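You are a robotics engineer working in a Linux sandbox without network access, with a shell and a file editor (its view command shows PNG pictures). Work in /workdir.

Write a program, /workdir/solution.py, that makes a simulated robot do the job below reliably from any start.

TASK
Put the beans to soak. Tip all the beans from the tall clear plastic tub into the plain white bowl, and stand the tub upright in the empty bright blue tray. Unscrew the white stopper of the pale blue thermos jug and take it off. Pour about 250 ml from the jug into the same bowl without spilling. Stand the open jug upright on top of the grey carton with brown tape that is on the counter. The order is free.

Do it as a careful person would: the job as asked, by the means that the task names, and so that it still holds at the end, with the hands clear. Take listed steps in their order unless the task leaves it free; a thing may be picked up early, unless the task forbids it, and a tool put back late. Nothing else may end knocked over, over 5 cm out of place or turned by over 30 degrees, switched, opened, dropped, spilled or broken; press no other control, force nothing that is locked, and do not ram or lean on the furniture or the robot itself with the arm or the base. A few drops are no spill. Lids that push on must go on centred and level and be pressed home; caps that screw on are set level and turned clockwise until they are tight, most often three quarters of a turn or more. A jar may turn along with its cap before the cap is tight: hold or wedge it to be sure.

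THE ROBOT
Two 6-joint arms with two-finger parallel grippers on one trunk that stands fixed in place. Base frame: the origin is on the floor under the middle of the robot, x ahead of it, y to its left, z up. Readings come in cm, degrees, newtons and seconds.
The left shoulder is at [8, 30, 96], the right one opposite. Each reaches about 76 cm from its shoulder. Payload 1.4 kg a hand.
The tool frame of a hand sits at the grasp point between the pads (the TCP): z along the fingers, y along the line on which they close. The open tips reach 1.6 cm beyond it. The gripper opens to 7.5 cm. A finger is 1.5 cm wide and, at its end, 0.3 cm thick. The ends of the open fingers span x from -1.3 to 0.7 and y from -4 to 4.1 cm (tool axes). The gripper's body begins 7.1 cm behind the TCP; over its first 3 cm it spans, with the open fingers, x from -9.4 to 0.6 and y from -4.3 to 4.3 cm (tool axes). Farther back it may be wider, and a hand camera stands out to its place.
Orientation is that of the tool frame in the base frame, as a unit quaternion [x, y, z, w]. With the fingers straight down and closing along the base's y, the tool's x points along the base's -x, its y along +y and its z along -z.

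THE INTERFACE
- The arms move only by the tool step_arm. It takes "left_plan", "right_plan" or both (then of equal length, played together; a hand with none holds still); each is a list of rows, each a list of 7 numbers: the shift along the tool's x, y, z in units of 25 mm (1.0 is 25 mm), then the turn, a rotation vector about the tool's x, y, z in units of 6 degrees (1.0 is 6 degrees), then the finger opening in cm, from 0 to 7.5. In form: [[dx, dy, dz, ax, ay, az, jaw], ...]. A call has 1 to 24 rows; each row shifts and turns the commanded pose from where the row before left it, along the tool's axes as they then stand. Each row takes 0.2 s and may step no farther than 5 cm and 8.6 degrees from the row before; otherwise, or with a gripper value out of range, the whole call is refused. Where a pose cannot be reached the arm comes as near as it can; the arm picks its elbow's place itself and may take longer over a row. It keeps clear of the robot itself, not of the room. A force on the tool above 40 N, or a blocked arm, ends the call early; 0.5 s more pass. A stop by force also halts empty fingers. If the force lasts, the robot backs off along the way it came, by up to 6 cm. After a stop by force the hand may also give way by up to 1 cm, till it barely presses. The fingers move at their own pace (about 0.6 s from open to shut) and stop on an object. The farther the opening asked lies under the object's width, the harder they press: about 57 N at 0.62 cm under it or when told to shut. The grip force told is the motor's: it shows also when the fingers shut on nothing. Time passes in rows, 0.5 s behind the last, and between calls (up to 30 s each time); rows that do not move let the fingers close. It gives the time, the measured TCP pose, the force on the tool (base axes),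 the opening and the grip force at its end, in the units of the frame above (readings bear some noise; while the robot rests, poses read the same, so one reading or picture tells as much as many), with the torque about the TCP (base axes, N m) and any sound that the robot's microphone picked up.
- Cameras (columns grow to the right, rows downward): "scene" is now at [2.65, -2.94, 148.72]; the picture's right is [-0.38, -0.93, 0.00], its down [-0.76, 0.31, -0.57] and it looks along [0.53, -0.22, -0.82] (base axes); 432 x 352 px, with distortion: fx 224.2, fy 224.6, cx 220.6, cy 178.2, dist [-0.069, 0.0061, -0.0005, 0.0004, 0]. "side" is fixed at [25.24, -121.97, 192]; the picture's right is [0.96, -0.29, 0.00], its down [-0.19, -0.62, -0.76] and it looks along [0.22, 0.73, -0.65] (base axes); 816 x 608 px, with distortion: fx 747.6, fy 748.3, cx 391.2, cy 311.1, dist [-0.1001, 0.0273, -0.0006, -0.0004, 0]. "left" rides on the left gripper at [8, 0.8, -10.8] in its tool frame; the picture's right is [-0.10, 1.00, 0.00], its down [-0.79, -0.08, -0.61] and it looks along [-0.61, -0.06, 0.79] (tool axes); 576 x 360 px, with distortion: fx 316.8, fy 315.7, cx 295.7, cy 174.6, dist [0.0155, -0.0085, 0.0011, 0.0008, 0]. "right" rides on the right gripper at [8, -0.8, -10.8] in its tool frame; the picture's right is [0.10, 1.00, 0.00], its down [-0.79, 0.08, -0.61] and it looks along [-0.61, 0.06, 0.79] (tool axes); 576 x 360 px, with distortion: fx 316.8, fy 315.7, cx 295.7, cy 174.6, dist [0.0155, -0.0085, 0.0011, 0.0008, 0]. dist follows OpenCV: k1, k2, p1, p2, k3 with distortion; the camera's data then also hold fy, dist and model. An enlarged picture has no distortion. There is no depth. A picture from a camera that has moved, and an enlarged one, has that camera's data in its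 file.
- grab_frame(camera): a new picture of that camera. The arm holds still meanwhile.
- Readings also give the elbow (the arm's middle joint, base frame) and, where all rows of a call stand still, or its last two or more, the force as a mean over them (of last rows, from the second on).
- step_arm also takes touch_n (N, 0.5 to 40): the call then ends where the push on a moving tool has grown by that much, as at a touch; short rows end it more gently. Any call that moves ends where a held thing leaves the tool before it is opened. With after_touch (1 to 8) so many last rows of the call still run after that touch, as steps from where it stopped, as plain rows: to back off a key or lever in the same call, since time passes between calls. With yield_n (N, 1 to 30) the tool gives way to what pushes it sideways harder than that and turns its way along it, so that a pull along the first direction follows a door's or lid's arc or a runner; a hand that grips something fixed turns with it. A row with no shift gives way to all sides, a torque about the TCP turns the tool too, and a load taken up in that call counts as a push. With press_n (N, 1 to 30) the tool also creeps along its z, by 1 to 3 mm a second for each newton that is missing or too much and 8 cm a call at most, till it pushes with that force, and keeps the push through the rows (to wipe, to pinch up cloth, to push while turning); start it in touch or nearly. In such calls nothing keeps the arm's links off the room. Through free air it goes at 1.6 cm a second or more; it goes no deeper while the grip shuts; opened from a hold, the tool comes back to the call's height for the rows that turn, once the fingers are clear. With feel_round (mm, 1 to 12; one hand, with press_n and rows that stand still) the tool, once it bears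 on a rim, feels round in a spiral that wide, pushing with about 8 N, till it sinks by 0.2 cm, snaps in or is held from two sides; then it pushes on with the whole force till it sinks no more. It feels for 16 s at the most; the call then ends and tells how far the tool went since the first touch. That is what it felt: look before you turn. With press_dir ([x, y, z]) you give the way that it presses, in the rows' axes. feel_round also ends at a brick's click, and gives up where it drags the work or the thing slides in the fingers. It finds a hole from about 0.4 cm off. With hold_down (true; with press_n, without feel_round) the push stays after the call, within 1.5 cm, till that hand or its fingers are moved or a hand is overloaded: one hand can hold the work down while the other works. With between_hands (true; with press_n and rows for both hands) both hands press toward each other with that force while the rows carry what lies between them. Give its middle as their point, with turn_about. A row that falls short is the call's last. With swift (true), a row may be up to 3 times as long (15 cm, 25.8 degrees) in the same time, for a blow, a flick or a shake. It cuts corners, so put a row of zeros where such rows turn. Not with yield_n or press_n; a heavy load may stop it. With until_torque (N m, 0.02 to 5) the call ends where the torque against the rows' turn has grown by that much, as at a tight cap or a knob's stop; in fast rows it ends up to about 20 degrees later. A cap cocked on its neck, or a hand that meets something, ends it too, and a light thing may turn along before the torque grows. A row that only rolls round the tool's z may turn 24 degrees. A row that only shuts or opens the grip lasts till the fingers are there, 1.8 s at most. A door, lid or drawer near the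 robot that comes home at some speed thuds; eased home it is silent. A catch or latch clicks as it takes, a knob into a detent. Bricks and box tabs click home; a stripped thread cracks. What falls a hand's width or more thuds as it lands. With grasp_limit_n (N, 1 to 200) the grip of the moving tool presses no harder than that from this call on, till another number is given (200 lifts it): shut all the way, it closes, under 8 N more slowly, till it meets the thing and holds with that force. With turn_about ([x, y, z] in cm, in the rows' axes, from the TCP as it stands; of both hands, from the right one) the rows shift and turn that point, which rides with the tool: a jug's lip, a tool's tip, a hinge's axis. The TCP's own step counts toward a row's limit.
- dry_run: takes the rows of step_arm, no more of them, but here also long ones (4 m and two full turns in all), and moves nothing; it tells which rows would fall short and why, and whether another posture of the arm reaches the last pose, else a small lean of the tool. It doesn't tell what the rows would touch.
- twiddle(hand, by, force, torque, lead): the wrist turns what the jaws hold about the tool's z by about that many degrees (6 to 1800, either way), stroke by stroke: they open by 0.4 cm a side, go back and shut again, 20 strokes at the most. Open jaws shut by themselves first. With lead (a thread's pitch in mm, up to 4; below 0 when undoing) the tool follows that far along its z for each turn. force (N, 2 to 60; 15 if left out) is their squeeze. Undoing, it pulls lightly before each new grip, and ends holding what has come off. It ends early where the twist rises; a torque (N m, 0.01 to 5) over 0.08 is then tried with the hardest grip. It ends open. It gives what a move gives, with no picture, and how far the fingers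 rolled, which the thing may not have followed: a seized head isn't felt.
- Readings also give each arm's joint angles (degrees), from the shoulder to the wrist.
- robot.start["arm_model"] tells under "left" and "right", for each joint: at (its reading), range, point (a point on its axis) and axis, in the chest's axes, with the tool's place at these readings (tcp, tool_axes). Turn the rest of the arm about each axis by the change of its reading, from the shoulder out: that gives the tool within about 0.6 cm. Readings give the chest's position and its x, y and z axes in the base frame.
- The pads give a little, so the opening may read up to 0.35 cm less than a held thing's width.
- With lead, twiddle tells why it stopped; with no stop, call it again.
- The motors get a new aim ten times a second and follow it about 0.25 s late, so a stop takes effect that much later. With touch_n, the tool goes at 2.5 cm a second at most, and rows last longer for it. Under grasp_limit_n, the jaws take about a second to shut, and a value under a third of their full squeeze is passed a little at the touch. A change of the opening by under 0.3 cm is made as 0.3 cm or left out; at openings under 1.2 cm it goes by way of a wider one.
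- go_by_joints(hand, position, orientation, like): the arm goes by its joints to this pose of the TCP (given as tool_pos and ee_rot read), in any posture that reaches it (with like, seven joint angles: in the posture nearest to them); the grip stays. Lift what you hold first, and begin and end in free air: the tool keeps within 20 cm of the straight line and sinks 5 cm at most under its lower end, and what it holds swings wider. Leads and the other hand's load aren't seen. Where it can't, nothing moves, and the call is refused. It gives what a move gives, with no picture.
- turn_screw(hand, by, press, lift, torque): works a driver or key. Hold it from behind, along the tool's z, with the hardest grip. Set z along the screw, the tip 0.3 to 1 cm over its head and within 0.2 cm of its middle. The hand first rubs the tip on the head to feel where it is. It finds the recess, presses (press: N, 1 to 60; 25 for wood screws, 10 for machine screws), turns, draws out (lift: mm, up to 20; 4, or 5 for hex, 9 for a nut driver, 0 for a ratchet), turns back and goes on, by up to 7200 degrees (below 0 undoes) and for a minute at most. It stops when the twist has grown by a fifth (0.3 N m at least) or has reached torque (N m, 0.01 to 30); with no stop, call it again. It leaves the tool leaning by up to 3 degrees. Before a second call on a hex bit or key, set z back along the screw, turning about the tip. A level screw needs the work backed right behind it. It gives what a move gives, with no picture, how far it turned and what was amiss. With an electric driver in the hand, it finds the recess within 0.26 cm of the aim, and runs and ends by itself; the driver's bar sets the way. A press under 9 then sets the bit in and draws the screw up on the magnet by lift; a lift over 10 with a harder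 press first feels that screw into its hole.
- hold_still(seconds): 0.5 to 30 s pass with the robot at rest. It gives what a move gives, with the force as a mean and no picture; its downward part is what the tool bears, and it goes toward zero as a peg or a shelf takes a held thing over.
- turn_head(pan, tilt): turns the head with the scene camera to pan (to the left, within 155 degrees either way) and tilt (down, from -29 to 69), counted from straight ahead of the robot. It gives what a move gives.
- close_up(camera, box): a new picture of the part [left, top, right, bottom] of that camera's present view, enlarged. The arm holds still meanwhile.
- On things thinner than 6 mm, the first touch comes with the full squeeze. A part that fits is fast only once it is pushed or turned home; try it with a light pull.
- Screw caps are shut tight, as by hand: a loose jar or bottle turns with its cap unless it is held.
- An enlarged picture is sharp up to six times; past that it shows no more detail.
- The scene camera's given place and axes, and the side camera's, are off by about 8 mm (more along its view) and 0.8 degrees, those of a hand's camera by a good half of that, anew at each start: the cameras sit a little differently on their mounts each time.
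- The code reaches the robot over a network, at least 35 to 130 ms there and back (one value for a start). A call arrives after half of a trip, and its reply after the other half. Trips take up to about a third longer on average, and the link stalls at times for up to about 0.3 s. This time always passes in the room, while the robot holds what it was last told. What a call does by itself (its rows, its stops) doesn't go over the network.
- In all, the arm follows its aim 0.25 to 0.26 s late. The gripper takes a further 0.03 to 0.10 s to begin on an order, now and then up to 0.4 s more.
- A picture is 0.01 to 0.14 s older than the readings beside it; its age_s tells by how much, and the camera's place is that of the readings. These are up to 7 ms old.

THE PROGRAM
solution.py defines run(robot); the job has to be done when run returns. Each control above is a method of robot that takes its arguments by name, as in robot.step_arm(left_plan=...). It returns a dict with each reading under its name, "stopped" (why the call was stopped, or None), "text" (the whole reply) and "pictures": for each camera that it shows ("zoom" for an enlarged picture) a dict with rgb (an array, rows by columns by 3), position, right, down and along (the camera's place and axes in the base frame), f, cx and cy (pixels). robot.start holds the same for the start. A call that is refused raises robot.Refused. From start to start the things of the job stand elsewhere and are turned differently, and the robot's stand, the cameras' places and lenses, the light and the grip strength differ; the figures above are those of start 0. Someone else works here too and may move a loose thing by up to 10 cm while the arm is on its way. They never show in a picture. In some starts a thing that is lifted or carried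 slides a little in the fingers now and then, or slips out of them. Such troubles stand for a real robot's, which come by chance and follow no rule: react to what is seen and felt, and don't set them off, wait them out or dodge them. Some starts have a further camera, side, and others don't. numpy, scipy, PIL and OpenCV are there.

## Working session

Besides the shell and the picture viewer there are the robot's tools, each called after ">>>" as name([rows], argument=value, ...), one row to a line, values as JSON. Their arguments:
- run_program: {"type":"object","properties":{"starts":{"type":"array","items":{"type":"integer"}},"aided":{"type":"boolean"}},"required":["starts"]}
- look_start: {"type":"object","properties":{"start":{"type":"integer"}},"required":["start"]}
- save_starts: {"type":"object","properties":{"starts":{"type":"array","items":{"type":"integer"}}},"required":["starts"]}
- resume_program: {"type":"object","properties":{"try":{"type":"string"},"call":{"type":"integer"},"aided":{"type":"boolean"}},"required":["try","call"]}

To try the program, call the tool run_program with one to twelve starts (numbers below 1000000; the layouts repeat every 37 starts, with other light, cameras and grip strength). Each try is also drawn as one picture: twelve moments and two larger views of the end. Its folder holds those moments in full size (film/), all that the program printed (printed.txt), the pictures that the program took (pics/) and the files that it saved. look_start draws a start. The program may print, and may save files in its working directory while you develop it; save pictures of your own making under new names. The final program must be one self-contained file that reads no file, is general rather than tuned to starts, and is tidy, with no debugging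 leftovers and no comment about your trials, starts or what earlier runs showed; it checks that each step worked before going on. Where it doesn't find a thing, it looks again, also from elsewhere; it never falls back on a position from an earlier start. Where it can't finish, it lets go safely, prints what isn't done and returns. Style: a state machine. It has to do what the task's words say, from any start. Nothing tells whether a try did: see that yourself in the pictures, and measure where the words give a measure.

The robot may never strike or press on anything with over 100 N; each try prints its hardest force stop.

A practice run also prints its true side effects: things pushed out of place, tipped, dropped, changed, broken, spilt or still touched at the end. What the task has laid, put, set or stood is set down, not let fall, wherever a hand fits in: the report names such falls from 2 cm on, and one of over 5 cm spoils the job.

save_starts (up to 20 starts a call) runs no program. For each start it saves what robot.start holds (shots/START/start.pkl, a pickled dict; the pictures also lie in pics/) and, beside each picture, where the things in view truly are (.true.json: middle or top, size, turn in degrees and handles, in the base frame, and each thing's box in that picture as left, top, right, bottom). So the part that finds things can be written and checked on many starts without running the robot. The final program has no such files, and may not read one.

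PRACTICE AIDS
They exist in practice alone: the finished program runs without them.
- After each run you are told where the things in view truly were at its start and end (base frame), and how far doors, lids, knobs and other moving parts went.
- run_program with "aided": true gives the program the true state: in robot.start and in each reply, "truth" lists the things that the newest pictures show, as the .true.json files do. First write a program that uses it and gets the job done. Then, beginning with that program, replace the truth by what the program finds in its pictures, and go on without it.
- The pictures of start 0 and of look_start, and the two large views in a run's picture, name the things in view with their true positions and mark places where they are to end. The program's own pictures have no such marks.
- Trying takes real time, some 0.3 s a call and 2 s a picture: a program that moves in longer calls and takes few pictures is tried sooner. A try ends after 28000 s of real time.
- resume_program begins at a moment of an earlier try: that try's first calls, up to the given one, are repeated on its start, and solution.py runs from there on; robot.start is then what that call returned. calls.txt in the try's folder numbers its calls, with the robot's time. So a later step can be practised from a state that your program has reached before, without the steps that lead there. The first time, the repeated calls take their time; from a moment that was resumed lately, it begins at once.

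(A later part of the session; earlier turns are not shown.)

```bash
cd /workdir; cat src/74_eyes.py; cat src/96_aided.py src/97_exp.py mkexp.py
```

```text
def candidates(view, look, places):
    """Poses at the places where the wide picture looks most like the thing, the best first."""
    if look.boxy:
        poses = (shift(places[:, None]) @ spin(Z, np.arange(0.0, 180.0, 10.0))).reshape(-1, 4, 4)
    else:
        poses = shift(places) @ spin(Z, bearing(view.eye - places))
    scores = np.mean([view.read(likeness(view, colour), view.pixels(carried(poses, points))).mean(-1)
                      for colour, points in look.patches.items()], 0)
    keep = np.argsort(-scores)[:2500]
    poses, scores = poses[keep], scores[keep]
    eye = vector(0.0 if look.boxy else 50.0, 0.0, view.eye[2] - COUNTER)
    scores *= 0.15 + view.match(poses, look.outline(eye), 2.0)
    found = []
    while len(found) < 3 and scores.max() > 0.08:
        found.append(poses[np.argmax(scores)])
        scores[length(origin(poses) - origin(found[-1])) < 8.0] = 0.0
    return found


def turned_jug(view, look, pose):
    """The jug's pose turned to match its handle; the dark gap in the spout helps where the handle is hidden."""
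    turns = np.arange(0.0, 360.0, 3.0)
    poses = pose @ spin(Z, turns)
    outlines = [look.outline(view.eye_of(p)) for p in poses]
    scores = np.array([(view.match(p[None], o, 2.0)[0] - 0.25) * len(o) for p, o in zip(poses, outlines)])
    near = abs(wrap(turns - turns[np.argmax(scores)])) < 35.0
    scores -= 12.0 * np.log(view.brightness(carried(poses, SPOUT_GAP)) + 20.0)
    return poses[near][np.argmax(scores[near])]


def slipped_jugs(view, arm):
    """Of the poses that the jug can swing to in the grip, those that cover the most pale blue."""
    gripped = inverse(handle_grasp(arm, np.eye(4)))
    nod, swing, slide = grid(np.arange(-75.0, 76.0, 12.5), np.arange(-90.0, 91.0, 18.0), [-3.0, 0.0, 3.0])
    poses = (arm.pose @ about(placed(gripped, BAR), spin(Y, nod)) @ gripped @ about(BAR, spin(Z, swing))
             @ shift(scaled(slide, Z)))
    blue = cv2.resize(likeness(view, "pale blue"), None, fx=0.25, fy=0.25, interpolation=cv2.INTER_AREA)
    shapes = (view.pixels(carried(poses, skin(JUG_PROFILE, 8.0))) / 4).astype(np.int32)
    masks = (cv2.fillConvexPoly(np.zeros(blue.shape, np.uint8), cv2.convexHull(shape), 1) for shape in shapes)
    scores = np.array([np.sum(np.minimum(blue[mask > 0], 0.4) - 0.15) for mask in masks])
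    ends = carried(poses, scaled([0.0, JUG_LIP[2]], Z))
    for _ in range(5):
        best = np.argmax(scores)
        yield poses[best]
        scores[length(ends - ends[best]).max(-1) < 5.0] = -np.inf


class Eyes:
    """Finds things with the head camera, and steers the hands by their own cameras."""

    def __init__(self, robot):
        self.robot = robot
        self.mounts = {camera: np.eye(4) for camera in ("scene", "left", "right")}
        self.wide = View(robot.start["pictures"]["scene"])
        self.floor_plan = None
        self.clutter = []

    # ------------------------------------------------------------ the cameras

    def take(self, camera):
        return View(self.robot.grab_frame(camera=camera)["pictures"][camera], self.mounts[camera])

    def remount(self, camera, view, correction):
        """From now on, move the camera as the correction moves this view."""
        self.mounts[camera] = self.mounts[camera] @ inverse(view.pose) @ correction @ view.pose

    def calibrate(self, arm):
        """Find how a hand's camera sits on its mount, from the open fingers that it sees at the start."""
        view = View(self.robot.start["pictures"][arm.hand])
        seen, match = view.fit(fingers_outline, arm.pose, (1.2, 1.2, 1.2, 0.0, 0.0, 0.0))
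        if match > 0.35:
            self.remount(arm.hand, view, arm.pose @ inverse(seen))

    def level(self, feet):
        """Correct the head camera by the feet of things that all stand on the counter; gives the correction."""
        eye, along = self.wide.eye, self.wide.pose[:3, 2]
        doubt = np.array([0.014, 0.014, 0.9])
        slopes = doubt * vector(feet[:, 1] - eye[1], eye[0] - feet[:, 0], along[2])
        fix = doubt * np.linalg.solve(slopes.T @ slopes + 0.4 ** 2 * np.eye(3), slopes.T @ (COUNTER - feet[:, 2]))
        correction = shift(eye + fix[2] * along) @ twist(np.degrees([fix[0], fix[1], 0.0])) @ shift(-eye)
        self.remount("scene", self.wide, correction)
        return correction

    def glance(self):
        self.wide = self.take("scene")

    def face(self, point):
        way = point - self.wide.eye
        tilt = math.degrees(math.atan2(-way[2], length(way[:2])))
        self.robot.turn_head(pan=float(bearing(way)), tilt=min(tilt, 65.0))
        self.glance()

    def close_up(self, point, reach):
        """An enlarged picture of what lies within that reach of the point."""
        if not self.wide.shows(point, 0.8 * reach * self.wide.focal[0] / length(point - self.wide.eye)):
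            self.face(point)
        rim = point + reach * np.vstack([self.wide.pose[:3, :2].T, -self.wide.pose[:3, :2].T])
        pixels = np.clip(self.wide.pixels(rim), 0, self.wide.size - 1)
        reply = self.robot.close_up(camera="scene", box=[int(v) for v in (*pixels.min(0), *pixels.max(0))])
        return View(reply["pictures"]["zoom"], self.mounts["scene"])

    # ------------------------------------------------------------ finding things

    def inspect(self, look, pose, spread):
        """The pose near the given one at which a close look shows the thing, and the match."""
        return self.close_up(placed(pose, look.middle), look.reach).fit(look.outline, pose, spread, look.middle)

    def scan(self, look, places):
        """The best pose near any of the places, and its match."""
        spread, fits = (4.0, 4.0, 3.0, 2.0, 2.0, 8.0), [(None, 0.0)]
        for pose in candidates(self.wide, look, places):
            view = self.close_up(placed(pose, look.middle), look.reach)
            if look.outline in JUG_OUTLINES:
                pose = turned_jug(view, look, view.fit(bare_jug_outline, pose, spread, look.middle)[0])
            fits.append(view.fit(look.outline, pose, spread, look.middle))
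        return max(fits, key=lambda fit: fit[1])

    def search(self, look, places):
        """The pose of a thing near one of the places, or None. Looks again with the head turned, if need be."""
        self.glance()
        for aside in (0.0, 35.0, -35.0, None):
            pose, match = self.scan(look, places)
            if match > look.least_match:
                return self.turned_by_spout(pose) if look.outline in JUG_OUTLINES else pose
            if aside is not None:
                self.face(places.mean(0) + aside * Y)
        return None

    def turned_by_spout(self, pose):
        """The jug's pose turned to match its spout, where the handle is behind it."""
        if abs(bearing(self.wide.eye_of(pose))) > 50.0:
            return pose
        mouth, match = self.inspect(JUG_MOUTH, pose, (1.8, 1.8, 1.8, 2.0, 2.0, 22.0))
        return pose @ spin(Z, rotvec(inverse(pose) @ mouth)[2]) if match > JUG_MOUTH.least_match else pose

    def track(self, arm):
        """The pose of the jug that the hand holds by its handle, or None."""
        spread = (3.0, 3.0, 3.0, 10.0, 10.0, 6.0)
        pose, match = self.inspect(HELD_JUG, arm.held, spread)
        if match < 0.55:
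            view = self.close_up(origin(arm.pose), 26.0)
            for guess in slipped_jugs(view, arm):
                other, score = view.fit(HELD_JUG.outline, guess, spread, HELD_JUG.middle)
                if score - 0.04 > match:
                    pose, match = other, score - 0.04
        turn = bearing(-placed(inverse(pose) @ arm.held, BAR))      # the handle has to be at the fingers
        return pose @ spin(Z, turn - np.clip(turn, -6.0, 6.0)) if match > HELD_JUG.least_match else None

    def standing(self, look, pose, floor=COUNTER):
        """The thing seen at that pose, moved along the line of sight until it stands on the floor."""
        ray = placed(pose, look.middle) - self.wide.eye
        at = self.wide.eye + ray * (floor + look.middle[2] - self.wide.eye[2]) / ray[2] - look.middle
        return Thing(at, float(bearing(pose[:3, 0])))

    def sight(self, arm, pose, reach):
        """Where the hand's camera sees the thing that it expects at the pose, or None."""
        view, part = self.take(arm.hand), arm.hold
        view.eye -= arm.bias
        seen, match = view.fit(part.outline, pose, (reach, reach, reach, 8.0, 8.0, 6.0), part.middle)
        near = length(placed(seen, part.middle) - placed(pose, part.middle)) < 4.5
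        return seen if near and match > part.least_match else None

    # ------------------------------------------------------------ the rest of the counter

    def chart(self, things):
        """Note where the counter is bare or covered only by the known things, and where tall clutter stands."""
        self.face(np.mean([thing.at for thing in things.values()], 0) - 8.0 * X)
        view = self.wide
        mask = (likeness(view, "counter") > 0.1).astype(np.uint8)
        for name, thing in things.items():
            for x, y, low, high, radius, hx, hy, yaw in solids_of(name, thing):
                box = carried(shift((x, y, 0.0)) @ spin(Z, math.degrees(yaw)), corners((2 * hx, 2 * hy, 0.0), 0.0))
                points = box[:, None] + np.vstack([ring(radius + 1.5, low), ring(radius + 1.5, high)])
                cv2.fillConvexPoly(mask, cv2.convexHull(view.pixels(points.reshape(-1, 3)).astype(np.int32)), 1)
        mask = cv2.medianBlur(mask, 5).astype(np.float32)
        self.floor_plan, self.clutter = (view, mask), []
        for way in np.arange(-75.0, 76.0, 3.0):
            feet = vector(*view.eye[:2], COUNTER) + scaled(np.arange(36.0, 110.0), heading(way))
            hidden = view.read(1.0 - mask, view.pixels(feet[:, None] + scaled(np.arange(12.0), Z))).mean(-1) > 0.9
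            hidden &= (feet[:, 0] > COUNTER_EDGE + 10.0) & (feet[:, 0] < 90.0)
            if hidden.any():
                middle = feet[hidden.argmax()] + 9.0 * heading(way)
                self.clutter.append(solid(middle, COUNTER, COUNTER + 22.0, 3.5, (5.5, 0.0), way))

    def bare(self, places, radius):
        view, mask = self.floor_plan
        probes = places[:, None] + np.vstack([ring(radius, 0.0), ring(radius / 2, 0.0, 5)])
        return view.read(mask, view.pixels(probes)).min(-1) > 0.5

    # ------------------------------------------------------------ what is in the vessels

    def is_open(self, jug):
        """Whether the jug's mouth is dark, where the stopper would be white."""
        view = self.close_up(jug.at + JUG_MOUTH.middle, 9.0)
        mouth = view.fit(mouth_outline, jug.pose, (3.0, 3.0, 0.0, 0.0, 0.0, 22.0), JUG_MOUTH.middle)[0]
        return view.brightness(carried(mouth, ring(1.0, JUG_LIP[2]))) < 75.0

    def bowl_view(self, bowl):
        """A close look at the bowl, and where its foot is in that picture."""
        look = LOOKS["bowl"]
        view = self.close_up(bowl.at + 5.0 * Z, 12.0)
        pose, match = view.fit(look.outline, bowl.pose, (2.0, 2.0, 0.0, 0.0, 0.0, 0.0), look.middle)
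        if match < 0.35:
            raise Setback("the bowl is not where it was")
        return view, origin(pose)

    def water_in(self, bowl):
        """Millilitres in the bowl, from the height at which its far wall turns darker and bluer."""
        view, foot = self.bowl_view(bowl)
        step = 0.04
        heights = np.arange(BOWL_INSIDE[0][1], 7.5, step)
        radii = radius_at(BOWL_INSIDE, heights)
        ways = heading(bearing(foot - view.eye) + np.arange(-115.0, 116.0, 3.0))
        wall = foot + scaled(radii[:, None], ways) + scaled(heights[:, None], Z)
        tones = view.read(np.log(cv2.GaussianBlur(view.rgb, (0, 0), 0.8) + 10.0), view.pixels(wall))
        red, _, blue = np.moveaxis(tones[8:] - tones[:-8], -1, 0)
        scores = (np.clip(red / 0.1, -1.0, 1.0) + np.clip((red - blue) / 0.04, -1.0, 1.0)).mean(-1) / 2
        return float(math.pi * step * np.sum(radii[:scores.argmax() + 4] ** 2)) if scores.max() > 0.35 else 0.0

    def beans_in_bowl(self, bowl):
        """Whether a dark heap lies in the white bowl."""
        view, foot = self.bowl_view(bowl)
        floor = view.brightness(foot + disc(4.0, 3.5)[:, None])
        return np.mean(floor < 0.5 * view.brightness(foot + ring(8.3, 7.4, 36))) > 0.15

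    def beans_in_tub(self, tub):
        """Whether beans show in the tub, which is held with its mouth towards the head."""
        radius, height = TUB_PROFILE[-1]
        view = self.close_up(placed(tub, height * Z), 9.0)
        mouth, match = view.fit(lambda eye: hoop(radius, height, 0.3), tub, (3.5, 3.5, 3.5, 0.0, 0.0, 0.0), height * Z)
        beans = view.read(likeness(view, "beans"), view.pixels(carried(mouth, disc(radius - 0.8, height)))) > 0.3
        return match > 0.4 and beans.mean() > 0.012




import pickle, traceback, time, os, re
np.set_printoptions(precision=1, suppress=True, linewidth=220)
LOG = open('log.txt', 'w', buffering=1)
def say(*a): print(*a, file=LOG)
JOB = []; LAST = {'T': {}}; SEEN = {}; KINDS = set()
def tr(r): return {t['name']: t for t in r.get('truth') or []}
TRUE = {'jug': 'thermos jug', 'tub': 'bean tub', 'bowl': 'noodle bowl', 'tray': 'blue tray', 'carton': 'spare straw carton'}
def brief(*names):
    return ' '.join(f"{n.split()[-1]} {t.get('centre', t.get('top'))} y{t.get('yaw', 0):.0f} t{t.get('tilt', 0)}" for n, t in LAST['T'].items() if n in names)
def keep(tag, **extra):
    keep.n = getattr(keep, 'n', 0) + 1
    os.makedirs('data', exist_ok=True)
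    r = LAST['pic']; cam, pic = next(iter(r['pictures'].items())); pic = dict(pic); rgb = pic.pop('rgb')
    pic['png'] = cv2.imencode('.png', rgb)[1].tobytes()
    job = JOB[0]
    pickle.dump(dict(tag=tag, pic=pic, truth=r.get('truth'), mount=job.eyes.mounts[LAST['cam']], t=LAST.get('t'), clutter=job.eyes.clutter,
                     arms={a.hand: dict(pose=a.pose, bias=a.bias, opening=a.opening, load=a.load.pose, weight=a.load.weight) for a in job.arms},
                     things={n: (t.at, t.yaw) for n, t in job.things.items()}, **extra), open(f'data/{keep.n:03d}_{tag}.pkl', 'wb'))
    return keep.n
class Spy:
    def __init__(self, robot): self.robot = robot; self.start = robot.start; self.Refused = robot.Refused; self.n = 0
    def __getattr__(self, name):
        f = getattr(self.robot, name)
        def call(**kw):
            r = f(**kw); self.n += 1; LAST['n'] = self.n
            if 't' in r: LAST['t'] = r['t']
            if name in ('grab_frame', 'close_up'): LAST.update(pic=r, cam=kw['camera'])
            if r.get('truth'): LAST['T'] = tr(r)
            busy = {a.load.name for a in JOB[0].arms} | {a.hold.thing for a in JOB[0].arms if a.hold and a.jaw == 0}
            for n, t in tr(r).items():
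                at = np.array(t.get('centre', t.get('top')), float); key = {v: k for k, v in TRUE.items()}.get(n, n)
                if key in busy or 'stopper' in n: SEEN.pop(n, None); continue
                if n in SEEN and length(SEEN[n] - at) > 0.5 and 'centre' in t and 'size' in t: say('     MOVED', self.n, n, SEEN[n], '->', at, 't', t.get('tilt')); SEEN[n] = at
                SEEN.setdefault(n, at)
            if name in ('step_arm', 'go_by_joints', 'hold_still'):
                for l in r.get('text', '').split('\n'):
                    if l.strip() and not re.match(r'(t|left_|right_|chest|head pan|truth|camera|picture|scene|side|left|right)\S*( \S+){0,2}:', l):
                        k = re.sub(r'[-\d.]+', '', l)[:40]
                        if k not in KINDS or re.search('short|clear|sound|thud|stop|left the|slip|slid', l): say('     NOTE', self.n, name, l[:260])
                        KINDS.add(k)
                notes = [(k, r[k]) for k in r if 'reach' in k or 'sound' in k or 'heard' in k or 'clear' in k or 'micro' in k]
                if notes: say('     NOTE', self.n, name, notes)
            return r
        return call
DEPTH = [0]
def logged(name):
    f = getattr(Arm, name)
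    def g(self, *a, **k):
        DEPTH[0] += 1
        try: return f(self, *a, **k)
        finally:
            DEPTH[0] -= 1
            if not DEPTH[0]:
                say(f" [{LAST.get('n')} {LAST.get('t', 0):.0f}] {self.hand[0]} {name} at {origin(self.pose)} err {origin(self.pose) - origin(self.goal)} {np.round(rotvec(self.pose @ inverse(self.goal)))} W {self.load.weight:.1f} op {self.opening} F {self.squeeze:.0f}")
    setattr(Arm, name, g)
for _n in ('hop', 'follow', 'glide', 'travel', 'settle', 'relax', 'set_jaw', 'lift', 'weigh', 'land', 'unfold', 'release'): logged(_n)
_fit = View.fit
def fit(self, model, pose, *a, **k):
    out = _fit(self, model, pose, *a, **k); LAST['fit'] = out; p, m = out
    name = {jug_outline: 'jug', open_jug_outline: 'jug', held_jug_outline: 'jug', mouth_outline: 'jug', tub_top_outline: 'tub', tub_outline: 'tub', bowl_outline: 'bowl', tray_outline: 'tray', carton_outline: 'carton'}.get(model)
    if name and LAST.get('cam') == 'scene' and not LAST.get('quiet'):
        th = things_from(LAST['T']).get(name); n = keep('zoom_' + name, guess=pose, seen=p, match=m, model=model.__name__)
        say(f'   #{n} inspect {model.__name__[:-8]} m{m:.2f} {origin(p)} y{bearing(p[:3, 0]):.0f} t{tilt_of(p):.1f} guess {origin(p) - origin(pose)} t{tilt_of(pose):.1f} true', f'{th.at} y{th.yaw:.0f} t{LAST["T"][TRUE[name]].get("tilt")}' if th else '')
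    return out
View.fit = fit
_standing = Eyes.standing
def standing(self, look, pose, floor=COUNTER):
    out = _standing(self, look, pose, floor); say('   standing', look.outline.__name__[:-8], out.at, round(out.yaw)); return out
Eyes.standing = standing
_sight = Eyes.sight
def sight(self, arm, pose, reach):
    part = arm.hold; name = {top_outline: 'knob', handle_outline: 'handle', tub_outline: 'tub'}[part.outline]
    out = _sight(self, arm, pose, reach)
    p, m = LAST['fit']; n = keep(f'{arm.hand}_{name}', guess=pose, seen=p, match=m)
    R = spin(Z, -yaw_of(arm.pose))[:3, :3]
    say(f'   #{n} sight {name} m{m:.2f} off {R @ (placed(p, part.middle) - placed(pose, part.middle))} rot {np.round(R @ rotvec(p @ inverse(pose)))} bias {arm.bias}', brief(TRUE[part.thing], 'thermos stopper'))
    return out
Eyes.sight = sight
_glance = Eyes.glance
def glance(self):
    _glance(self); keep('wide')
Eyes.glance = glance
def told(name):
    f = getattr(Eyes, name)
    def g(self, x):
        LAST['quiet'] = True; out = None
        try:
            out = f(self, x); return out
        finally:
            LAST['quiet'] = False; h = JOB[0].holder
            say(f'   #{keep(name, seen=LAST["fit"][0])} {name} {out if not isinstance(out, float) else round(out)} m{LAST["fit"][1]:.2f} tilt {tilt_of(h.goal @ h.load.pose):.1f}/{tilt_of(h.held):.1f}', brief('thermos jug') if name == 'water_in' else '')
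    setattr(Eyes, name, g)
for _n in ('is_open', 'water_in', 'beans_in_bowl', 'beans_in_tub'): told(_n)
_rise = Job.stopper_rise
def stopper_rise(self, anchor):
    out = _rise(self, anchor); say(f'   rise {out:.1f} holder {origin(self.holder.pose)} q {np.round(self.turner.solve(self.turner.pose))}', brief('thermos jug', 'thermos stopper')); return out
Job.stopper_rise = stopper_rise
def state_logged(name):
    f = getattr(Job, name)
    def g(self):
        say('==', name, LAST.get('n'), 't%.0f' % LAST.get('t', 0), 'real %.0f' % (time.time() - T0))
        try: return f(self)
        except Exception as e: say('!! SETBACK', name, repr(e)); raise
    g.__name__ = name; setattr(Job, name, g)
for _n in 'unfold survey review recover let_go turn_jug hold_jug unscrew stow_stopper lift_jug pour_water place_jug take_tub tip_beans check_beans place_tub'.split(): state_logged(_n)
T0 = time.time()
def run(robot):
    job = Job(Spy(robot)); JOB.append(job)
    try: job.run(); say('== end', LAST.get('n'), 't%.0f' % LAST.get('t', 0), job.done)
    except Exception:
        say(traceback.format_exc()); print(traceback.format_exc()[-300:])
ST={'mounts': {'left': [[1.0, 0.0, 0.0, 0.05674], [0.0, 1.0, 0.0, 0.05166], [0.0, 0.0, 1.0, 0.12001], [0.0, 0.0, 0.0, 1.0]], 'right': [[1.0, -0.0, -0.0, 0.10545], [-0.0, 1.0, 0.0, -0.0205], [-0.0, -0.0, 1.0, -0.60544], [0.0, 0.0, 0.0, 1.0]], 'scene': [[0.99996, 0.0065, 0.00632, -0.0], [-0.00641, 0.99988, -0.01414, -0.0], [-0.00641, 0.0141, 0.99988, -1.00783], [0.0, 0.0, 0.0, 1.0]]}, 'clutter': [[49.38, -71.7, 85.0, 107.0, 3.5, 5.5, 0.0, -0.99], [54.86, -71.58, 85.0, 107.0, 3.5, 5.5, 0.0, -0.94], [60.44, -71.07, 85.0, 107.0, 3.5, 5.5, 0.0, -0.89], [66.78, -70.92, 85.0, 107.0, 3.5, 5.5, 0.0, -0.84], [73.25, -70.28, 85.0, 107.0, 3.5, 5.5, 0.0, -0.79], [81.32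, -70.5, 85.0, 107.0, 3.5, 5.5, 0.0, -0.73], [89.58, -70.06, 85.0, 107.0, 3.5, 5.5, 0.0, -0.68], [93.96, -65.99, 85.0, 107.0, 3.5, 5.5, 0.0, -0.63], [72.99, -45.32, 85.0, 107.0, 3.5, 5.5, 0.0, -0.58], [73.56, -40.57, 85.0, 107.0, 3.5, 5.5, 0.0, -0.52], [76.5, -37.25, 85.0, 107.0, 3.5, 5.5, 0.0, -0.47], [81.11, -34.55, 85.0, 107.0, 3.5, 5.5, 0.0, -0.42], [66.73, 79.7, 85.0, 107.0, 3.5, 5.5, 0.0, 0.89], [67.2, 89.42, 85.0, 107.0, 3.5, 5.5, 0.0, 0.94], [61.36, 91.0, 85.0, 107.0, 3.5, 5.5, 0.0, 0.99]], 'things': {'bowl': ([43.5, -7.69, 85.0], 169.4), 'tray': ([80.71, -8.51, 85.0], 8.7), 'carton': ([72.16, 37.73, 85.0], 56.5), 'tub': ([37.59, -28.93, 85.0], 137.9), 'stopper': ([38.92, -49.24, 85.0], -40.2)}, 'arms': {'left': {'bias': [-0.09, 0.41, 1.36], 'load': [[0.2154, 0.36989, -0.90376, 11.46681], [-0.80315, 0.59355, 0.05151, -9.80803], [0.55548, 0.71476, 0.42493, -0.05646], [0.0, 0.0, 0.0, 1.0]], 'weight': 9.652233010978815}, 'right': {'bias': [0.0, 0.0, 0.0], 'load': [[1.0, 0.0, 0.0, 0.0], [0.0, 1.0, 0.0, 0.0], [0.0, 0.0, 1.0, 0.0], [0.0, 0.0, 0.0, 1.0]], 'weight': 0.0}}}
def run(robot):
    spy = Spy(robot)
    robot.start['pictures'] = robot.grab_frame(camera='scene')['pictures']
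    r = robot.hold_still(seconds=0.5)
    for k in r:
        if k != 'pictures': robot.start[k] = r[k]
    job = Job(spy); JOB.append(job); job.holder, job.turner = job.arms
    for arm in job.arms:
        a = ST['arms'][arm.hand]; arm.correct(-np.array(a['bias']))
        if a['weight'] > 4:
            arm.jaw = 0.0; arm.hold = BY_HANDLE; arm.load = Load('jug', np.array(a['load']), JUG_POINTS, a['weight'], JUG_CENTRE); arm.source = arm.held
            job.holder = arm; job.errand = 'jug'; job.done['stopper'] = True; arm.goal = shift(0.4 * Z) @ arm.pose
        elif a['weight'] > 0:
            arm.jaw = 0.0; arm.hold = BY_SIDES; arm.load = Load('tub', np.array(a['load']), TUB_POINTS, a['weight'], (0., 0., 3.)); arm.source = arm.held
            job.tipper = arm; job.errand = 'tub'; job.done.update(stopper=True, water=True, jug=True)
    job.turner = [a for a in job.arms if a is not job.holder][0]
    job.things = {n: Thing(np.array(t[0]), t[1]) for n, t in ST['things'].items()}
    job.eyes.clutter = ST['clutter']; job.eyes.mounts.update({k: np.array(v) for k, v in ST['mounts'].items()}); job.eyes.glance()
    job.eyes.bare = lambda at, r: at[:, 0] > 34
    job.take_tub = lambda: None; job.done['water'] = True; job.eyes.bare = lambda at, r: (at[:, 0] > 34) & (at[:, 1] < 50)
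    job.unfold = job.let_go
    try: job.run(); say('== end', LAST.get('n'), 't%.0f' % LAST.get('t', 0), job.done)
    except Exception:
        say(traceback.format_exc()); print(traceback.format_exc()[-300:])
def EXP(job, arm):
    job.eyes.close_up(origin(arm.pose), 26.0); say('   #%d' % keep('zoom_hop', guess=arm.held), 'want', round(float(tilt_of(arm.held))), brief('thermos jug'))
"""mkexp.py run picture_no state [extra python]: writes src/97_exp.py, which rebuilds the job's state from that picture's data"""
import sys,glob,pickle,numpy as np
run,n,state=sys.argv[1],int(sys.argv[2]),sys.argv[3]; extra=sys.argv[4] if len(sys.argv)>4 else 'pass'
fs=sorted(glob.glob(f'runs/{run}/data/*')); L=lambda f:pickle.load(open(f,'rb'))
d=L([f for f in fs if int(f.split('/')[-1][:3])==n][0])
mounts={}
for cam,key in(('left','_left_'),('right','_right_'),('scene','_zoom_')):
    g=[f for f in sorted(glob.glob('runs/020_'+run[4:]+'/data/*'))+fs if key in f.split('/')[-1]]
    if g: mounts[cam]=np.round(L(g[-1])['mount'],5).tolist()
ST=dict(mounts=mounts,clutter=np.round(d['clutter'],2).tolist(),things={k:(np.round(t[0],2).tolist(),round(t[1],1)) for k,t in d['things'].items()},
        arms={h:dict(bias=np.round(a['bias'],2).tolist(),load=np.round(a['load'],5).tolist(),weight=float(a['weight'])) for h,a in d['arms'].items()})
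open('src/97_exp.py','w').write(f'''ST={ST!r}
def run(robot):
    spy = Spy(robot)
    robot.start['pictures'] = robot.grab_frame(camera='scene')['pictures']
    r = robot.hold_still(seconds=0.5)
    for k in r:
        if k != 'pictures': robot.start[k] = r[k]
    job = Job(spy); JOB.append(job); job.holder, job.turner = job.arms
    for arm in job.arms:
        a = ST['arms'][arm.hand]; arm.correct(-np.array(a['bias']))
        if a['weight'] > 4:
            arm.jaw = 0.0; arm.hold = BY_HANDLE; arm.load = Load('jug', np.array(a['load']), JUG_POINTS, a['weight'], JUG_CENTRE); arm.source = arm.held
            job.holder = arm; job.errand = 'jug'; job.done['stopper'] = True; arm.goal = shift(0.4 * Z) @ arm.pose
        elif a['weight'] > 0:
            arm.jaw = 0.0; arm.hold = BY_SIDES; arm.load = Load('tub', np.array(a['load']), TUB_POINTS, a['weight'], (0., 0., 3.)); arm.source = arm.held
            job.tipper = arm; job.errand = 'tub'; job.done.update(stopper=True, water=True, jug=True)
    job.turner = [a for a in job.arms if a is not job.holder][0]
    job.things = {{n: Thing(np.array(t[0]), t[1]) for n, t in ST['things'].items()}}
    job.eyes.clutter = ST['clutter']; job.eyes.mounts.update({{k: np.array(v) for k, v in ST['mounts'].items()}}); job.eyes.glance()
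    job.eyes.bare = lambda at, r: at[:, 0] > 34
    {extra}
    job.unfold = job.{state}
    try: job.run(); say('== end', LAST.get('n'), 't%.0f' % LAST.get('t', 0), job.done)
    except Exception:
        say(traceback.format_exc()); print(traceback.format_exc()[-300:])
''')
```

View /tmp/m.png

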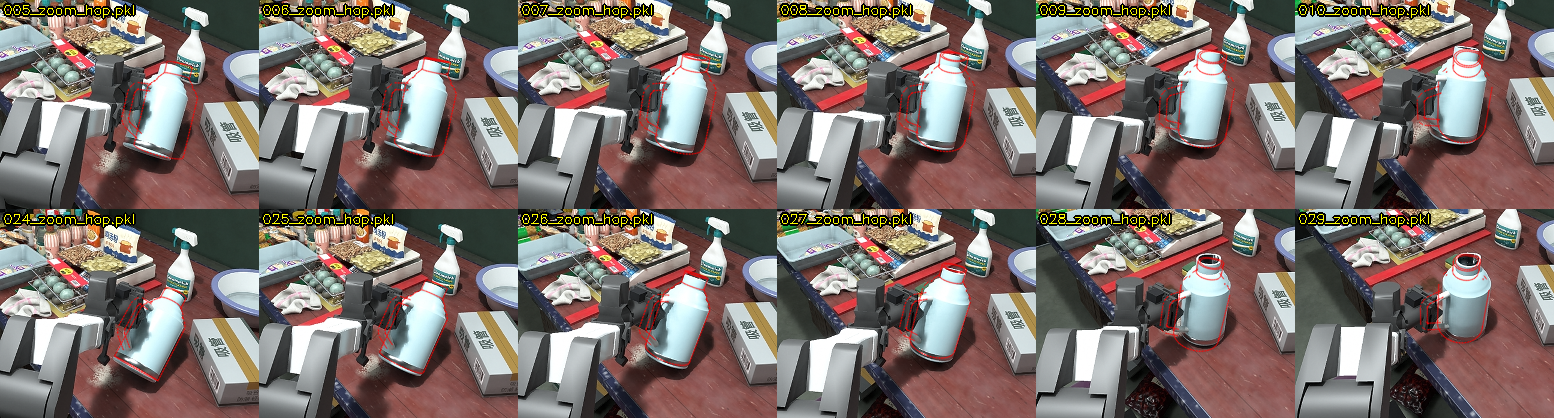

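```bash
cd /workdir; ls runs | tail -8; cut -c1-190 runs/028*/log.txt | head -90; cat src/72_models.py | tail -60
```

```text
025_start36
025_start39
025_start53
025_start66
025_start7
026_start14
027_start14
028_start14
== let_go 1 t0 real 865
   #2 inspect held_jug m0.67 [65.9 36.6 98.6] y-47 t16.5 guess [-1.5 -0.8  0.5] t15.7 true [69.4 37.4 97.9] y-55 t17
     MOVED 10 large preserved egg [48.8 90.4 92.5] -> [49.3 95.8 92.5] t 0
     MOVED 11 small preserved egg [53.7 91.7 87.2] -> [48.5 96.8 87.2] t 0
     MOVED 12 small preserved egg [48.5 96.8 87.2] -> [53.7 96.6 87.2] t 0
 [12 470] l travel at [ 48.4  59.3 104.7] err [-0.3 -0.4 -0.4] [-1.  1. -0.] W 9.7 op 1.54 F 50
 [12 470] l weigh at [ 48.4  59.3 104.7] err [-0.3 -0.4 -0.4] [-1.  1. -0.] W 9.7 op 1.54 F 50
   #3 inspect held_jug m0.57 [51.  51.6 91.9] y-18 t44.5 guess [-0.7  2.5 -2.2] t42.4 true [57.7 58.5 89.3] y-5 t46
     MOVED 16 small preserved egg [53.7 96.6 87.2] -> [48.5 96.8 87.2] t 0
     MOVED 17 small preserved egg [48.5 96.8 87.2] -> [53.7 91.7 87.2] t 0
     MOVED 18 small preserved egg [53.7 91.7 87.2] -> [53.7 96.6 87.2] t 0
 [19 476] l travel at [ 48.4  58.  104.4] err [-0.1 -0.3 -0.1] [-1.  1. -0.] W 9.7 op 1.57 F 50
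 [19 476] l weigh at [ 48.4  58.  104.4] err [-0.1 -0.3 -0.1] [-1.  1. -0.] W 9.7 op 1.57 F 50
     MOVED 28 small preserved egg [53.7 96.6 87.2] -> [48.5 96.8 87.2] t 0
 [33 488] l land at [ 48.7  58.6 102.2] err [ 0.  -0.1  0. ] [ 0.  0. -0.] W 0.0 op 1.5 F 50
     NOTE 34 step_arm left joints allow a turn about the tool's z of: [110.0, -120.0]
 [34 489] l set_jaw at [ 48.7  58.6 102.2] err [ 0. -0. -0.] [0. 0. 0.] W 0.0 op 1.57 F 11
     MOVED 35 large preserved egg [49.3 95.8 92.5] -> [55.  95.3 92.5] t 0
     MOVED 35 small preserved egg [48.5 96.8 87.2] -> [53.7 96.6 87.2] t 0
 [35 491] l glide at [ 47.3  57.7 102.2] err [0.6 0.4 1. ] [ 1. -2.  0.] W 0.0 op 1.57 F 10
   #5 want 34 jug [53.0, 56.2, 99.5] y171 t49
 [39 494] l glide at [ 45.4  57.  102.1] err [0.5 0.6 1.5] [ 2. -2.  1.] W 0.0 op 1.57 F 10
   #6 want 26 jug [51.8, 55.6, 99.7] y174 t44
 [41 495] l glide at [ 43.7  56.2 101.8] err [0.5 0.7 2. ] [ 2. -3.  1.] W 0.0 op 1.57 F 10
     MOVED 42 small preserved egg [53.7 96.6 87.2] -> [48.5 96.8 87.2] t 0
   #7 want 18 jug [50.5, 55.1, 99.8] y176 t39
 [43 497] l glide at [ 42.3  55.5 101.3] err [0.6 0.9 2.6] [ 3. -4.  1.] W 0.0 op 1.57 F 10
   #8 want 10 jug [49.4, 54.6, 99.8] y177 t34
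 [45 498] l glide at [ 40.8  55.  100.7] err [0.6 1.1 3.2] [ 4. -5.  1.] W 0.0 op 1.57 F 10
   #9 want 1 jug [48.3, 54.2, 99.7] y178 t29
     MOVED 47 small preserved egg [48.5 96.8 87.2] -> [53.7 91.7 87.2] t 0
 [47 499] l glide at [ 39.5  54.7 100. ] err [0.6 1.5 4. ] [ 5. -6.  2.] W 0.0 op 1.57 F 10
   #10 want 8 jug [47.3, 53.9, 99.5] y178 t25
 [49 500] l relax at [ 39.5  54.8 100.1] err [0.  0.  0.2] [ 0. -0.  0.] W 0.0 op 1.57 F 11
 [50 502] l set_jaw at [ 39.5  54.8 100.1] err [-0.   0.1  0.2] [ 0. -0.  0.] W 0.0 op 1.54 F 50
   #11 inspect held_jug m0.40 [46.6 51.3 90.7] y-17 t2.6 guess [-3.2 -0.3  0.9] t8.1 true [50.3 53.8 87.4] y-2 t25
   #12 inspect held_jug m0.44 [50.6 54.3 88.4] y-8 t4.4 guess [0.1 1.3 0.1] t5.3 true [50.3 53.8 87.4] y-2 t25
   #13 inspect held_jug m0.65 [45.8 50.7 88.7] y-9 t24.5 guess [ 0.8  0.4 -0.7] t32.7 true [50.3 53.8 87.4] y-2 t25
   #14 inspect held_jug m0.60 [44.7 49.9 89.7] y-10 t22.6 guess [-4.1 -2.1 -2.5] t7.9 true [50.3 53.8 87.4] y-2 t25
   #15 inspect held_jug m0.65 [46.6 51.2 88.4] y8 t21.8 guess [-1.5 -4.3  2.1] t7.9 true [50.3 53.8 87.4] y-2 t25
   #16 inspect held_jug m0.41 [ 35.1  42.2 104.4] y-65 t76.0 guess [0.3 0.3 0.2] t70.1 true [50.3 53.8 87.4] y-2 t25
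!! SETBACK let_go Setback('the jug does not come upright')
== recover 52 t502 real 974
== let_go 54 t508 real 981
   #17 inspect held_jug m0.66 [45.6 50.6 88.8] y-1 t25.2 guess [-1.  -0.6  0.4] t21.8 true [50.3 53.8 87.4] y-2 t25
     MOVED 57 large preserved egg [55.  95.3 92.5] -> [48.8 90.4 92.5] t 0
     MOVED 64 large preserved egg [48.8 90.4 92.5] -> [55.  95.3 92.5] t 0
 [64 518] l travel at [ 46.5  53.4 111.4] err [ 0.3 -0.   3.6] [ 3. -5. -1.] W 11.8 op 1.5 F 50
 [66 519] l weigh at [ 46.1  53.4 108.2] err [-0.1 -0.1  0.4] [ 0. -0. -0.] W 7.6 op 1.5 F 50
   #18 inspect held_jug m0.36 [47.1 52.3 93.3] y-21 t31.3 guess [-1.9  4.5 -0.7] t33.0 true [51.5 51.  89.4] y-28 t64
   #19 inspect held_jug m0.59 [40.9 49.8 94.8] y6 t67.5 guess [-0.1 -2.9 -0.9] t77.7 true [51.6 51.  89.4] y-28 t64
   #20 inspect held_jug m0.63 [40.1 49.8 94.2] y-30 t62.0 guess [-1.3  0.8 -0.2] t65.2 true [51.6 51.  89.4] y-28 t64
   #21 inspect held_jug m0.58 [43.9 52.8 89.9] y8 t51.6 guess [-1.7 -0.5 -1.4] t40.2 true [51.6 51.  89.4] y-28 t64
   #22 inspect held_jug m0.43 [ 30.2  43.  104.2] y-107 t55.5 guess [-2.   1.2 -2.1] t52.7 true [51.6 51.  89.4] y-28 t64
   #23 inspect held_jug m0.28 [ 51.4  46.6 109.5] y-80 t72.0 guess [-1.3  4.1  3. ] t72.3 true [51.6 51.  89.4] y-28 t64
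     MOVED 71 large preserved egg [55.  95.3 92.5] -> [49.3 95.8 92.5] t 0
     MOVED 72 small preserved egg [53.7 91.7 87.2] -> [53.7 96.6 87.2] t 0
 [72 526] l travel at [ 49.1  55.6 107.9] err [-0.6 -0.2 -0.7] [-1.  2. -0.] W 7.6 op 1.54 F 50
 [73 527] l weigh at [ 49.3  55.6 108. ] err [-0.5 -0.1 -0.6] [-1.  2. -0.] W 8.1 op 1.54 F 50
 [87 539] l land at [ 50.   55.8 106. ] err [0. 0. 0.] [ 0. -0.  0.] W 0.0 op 1.5 F 50
 [88 540] l set_jaw at [ 50.   55.8 106. ] err [ 0. -0.  0.] [ 0. -0.  0.] W 0.0 op 1.57 F 11
     MOVED 89 small preserved egg [53.7 96.6 87.2] -> [53.7 91.7 87.2] t 0
 [89 542] l glide at [ 46.7  54.8 106.5] err [ 0.5 -0.   0.8] [ 1. -2. -0.] W 0.0 op 1.57 F 10
   #24 want 50 jug [52.5, 53.7, 99.3] y175 t53
     MOVED 91 large preserved egg [49.3 95.8 92.5] -> [55.  95.3 92.5] t 0
 [91 544] l glide at [ 43.2  54.  106.3] err [0.6 0.  1.3] [ 1. -2. -0.] W 0.0 op 1.57 F 11
   #25 want 39 jug [50.1, 53.2, 99.8] y178 t43
     MOVED 93 large preserved egg [55.  95.3 92.5] -> [49.3 95.8 92.5] t 0
 [93 546] l glide at [ 39.8  53.4 105.6] err [0.7 0.2 1.8] [ 2. -3. -1.] W 0.0 op 1.57 F 11
   #26 want 28 jug [47.8, 52.7, 100.0] y180 t34
     MOVED 95 large preserved egg [49.3 95.8 92.5] -> [48.8 90.4 92.5] t 0
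 [95 547] l glide at [ 36.7  52.7 104.4] err [0.7 0.3 2.4] [ 3. -3. -0.] W 0.0 op 1.57 F 10
   #27 want 17 jug [45.5, 52.2, 99.7] y-180 t25
 [97 549] l glide at [ 33.4  51.9 100.1] err [0.2 0.2 0.4] [ 1. -1. -0.] W 0.0 op 1.57 F 11
   #28 want 10 jug [43.3, 51.7, 97.9] y-177 t6
 [99 551] l glide at [31.8 51.5 98.5] err [0.9 0.4 1.8] [ 4. -2. -1.] W 0.0 op 1.57 F 11
   #29 want 5 jug [41.7, 50.9, 97.1] y-180 t1
 [101 552] l relax at [31.9 51.4 98.6] err [ 0.1 -0.1  0.1] [ 0. -0. -1.] W 0.0 op 1.57 F 10
 [102 553] l set_jaw at [31.9 51.5 98.6] err [ 0.1 -0.1  0.1] [ 1. -0. -0.] W 0.0 op 1.54 F 50
   #30 inspect held_jug m0.80 [46.4 52.1 85.3] y-4 t3.3 guess [ 3.   1.3 -1.9] t5.5 true [44.7 50.9 85. ] y0 t0
 [104 555] l relax at [33.5 51.9 97.5] err [ 0. -0.  0.] [-0.  0. -0.] W 0.0 op 1.54 F 50
 [105 556] l release at [33.5 51.9 97.5] err [ 0. -0.  0.] [-0.  0. -0.] W 0.0 op 5.04 F 0
 [106 558] l glide at [29.2 51.3 97.7] err [0.2 0.2 0.2] [ 0. -0.  0.] W 0.0 op 5.04 F 0
 [107 560] l glide at [24.7 50.4 98.4] err [ 0.1  0.1 -0.1] [-0.  0.  0.] W 0.0 op 5.04 F 0
 [108 562] l travel at [ 15.2  61.9 111.8] err [ 0.2 -0.1 -0.2] [ 0.  0. -1.] W 0.0 op 5.04 F 0
 [109 563] l hop at [ 15.1  61.9 111.9] err [ 0.1 -0.1 -0.1] [ 0. -0.  0.] W 0.0 op 5.04 F 0
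== review 109 t563 real 1123
   #32 inspect open_jug m0.73 [46.3 52.1 85.3] y0 t3.0 guess [ 0.3  0.2 -0.4] t1.8 true [44.7 50.9 85. ] y0 t0
   #33 inspect open_jug m0.55 [48.7 53.8 82.6] y-147 t0.4 guess [-3.5 -2.7  0.2] t1.3 true [44.7 50.9 85. ] y0 t0
   #34 inspect open_jug m0.72 [45.2 51.  85.5] y-120 t0.2 guess [ 1.7  1.2 -1.9] t0.8 true [44.7 50.9 85. ] y0 t0
@dataclass
class Look(Part):
    """How a whole thing looks: its size, and where it has which colour (a round thing with x towards the eye)."""
    reach: float
    patches: dict = None
    boxy: bool = False


@dataclass
class Hold(Part):
    """A part that a hand takes, and how."""
    thing: str
    jaw: float          # the opening on the way in
    slack: float        # how near the grasp the hand has to come
    openings: tuple     # those of a good grip
    way_out: tuple      # steps back and up
    squeeze: float = FULL_SQUEEZE


BY_KNOB = Hold(top_outline, 24.0 * Z, 0.27, "jug", WIDE_JAW, 0.5, (2.7, 4.2), ((2.5, 0.5), (5.0, 3.0)))
BY_HANDLE = Hold(handle_outline, np.array(BAR) + Z, 0.3, "jug", HANDLE_JAW, 1.0, (1.0, 2.4), ((4.5, 0.0), (9.0, 1.0)))
BY_SIDES = Hold(tub_outline, 5.5 * Z, 0.3, "tub", WIDE_JAW, 0.45, (5.2, 7.7), ((3.5, 1.0), (5.0, 8.0)), 20.0)
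LOOKS = {
    "jug": Look(jug_outline, 13.0 * Z, 0.4, 19.0,
                {"pale blue": vector(*grid([5.0], [-4.0, 0.0, 4.0], [4.0, 9.0, 14.0, 18.0]))}),
    "bowl": Look(bowl_outline, BOWL_HEIGHT * Z, 0.6, 14.0, {"white": ring(7.8, BOWL_HEIGHT)}),
    "tray": Look(tray_outline, 7.0 * Z, 0.6, 24.0,
                 {"bright blue": vector(*grid([-10.0, 0.0, 10.0], [-14.0, -5.0, 5.0, 14.0], [7.5]))}, True),
    "carton": Look(carton_outline, 8.0 * Z, 0.42, 20.0,
                   {"tape": vector(np.linspace(-11.0, 11.0, 9), 0.0, 9.0),
                    "light grey": vector(*grid([-10.0, -6.0, 6.0, 10.0], [-5.0, 5.0], [9.0]))}, True),
    "tub": Look(tub_outline, 5.5 * Z, 0.55, 11.0, {"milky": vector(*grid([2.5], [-1.7, 0.0, 1.7], [2.0, 6.0, 10.0]))}),
}
OPEN_JUG = replace(LOOKS["jug"], outline=open_jug_outline)
HELD_JUG = replace(LOOKS["jug"], outline=held_jug_outline, least_match=0.36)
JUG_OUTLINES = (jug_outline, open_jug_outline)
JUG_MOUTH = Look(mouth_outline, JUG_LIP[2] * Z, 0.6, 7.0)
TUB_TOP = Look(tub_top_outline, 8.0 * Z, 0.62, 14.0)

# log(blue / red), log(green / red) and log(brightness), and how far each may be off
COLOURS = {
    "pale blue": ((0.16, 0.13, 5.1), (0.1, 0.09, 0.5)),
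    "white": ((0.0, 0.0, 5.5), (0.09, 0.08, 0.25)),
    "bright blue": ((0.78, 0.49, 5.0), (0.25, 0.18, 0.6)),
    "tape": ((-0.75, -0.19, 4.9), (0.22, 0.1, 0.4)),
    "light grey": ((0.02, 0.03, 5.35), (0.09, 0.08, 0.35)),
    "milky": ((-0.05, -0.04, 4.85), (0.12, 0.1, 0.3)),
    "beans": ((-0.75, -0.7, 3.8), (0.25, 0.25, 0.5)),
    "counter": ((-0.43, -0.41, 4.5), (0.2, 0.18, 0.7)),
}


def likeness(view, colour):
    """How much each pixel is like the colour, from 0 to 1."""
    red, green, blue = np.moveaxis(np.log(cv2.GaussianBlur(view.rgb, (0, 0), 0.8) + 5.0), -1, 0)
    tones = np.dstack([blue - red, green - red, (red + green + blue) / 3.0])
    middle, spread = COLOURS[colour]
    return np.exp(-0.5 * length((tones - middle) / spread) ** 2).astype(np.float32)
```

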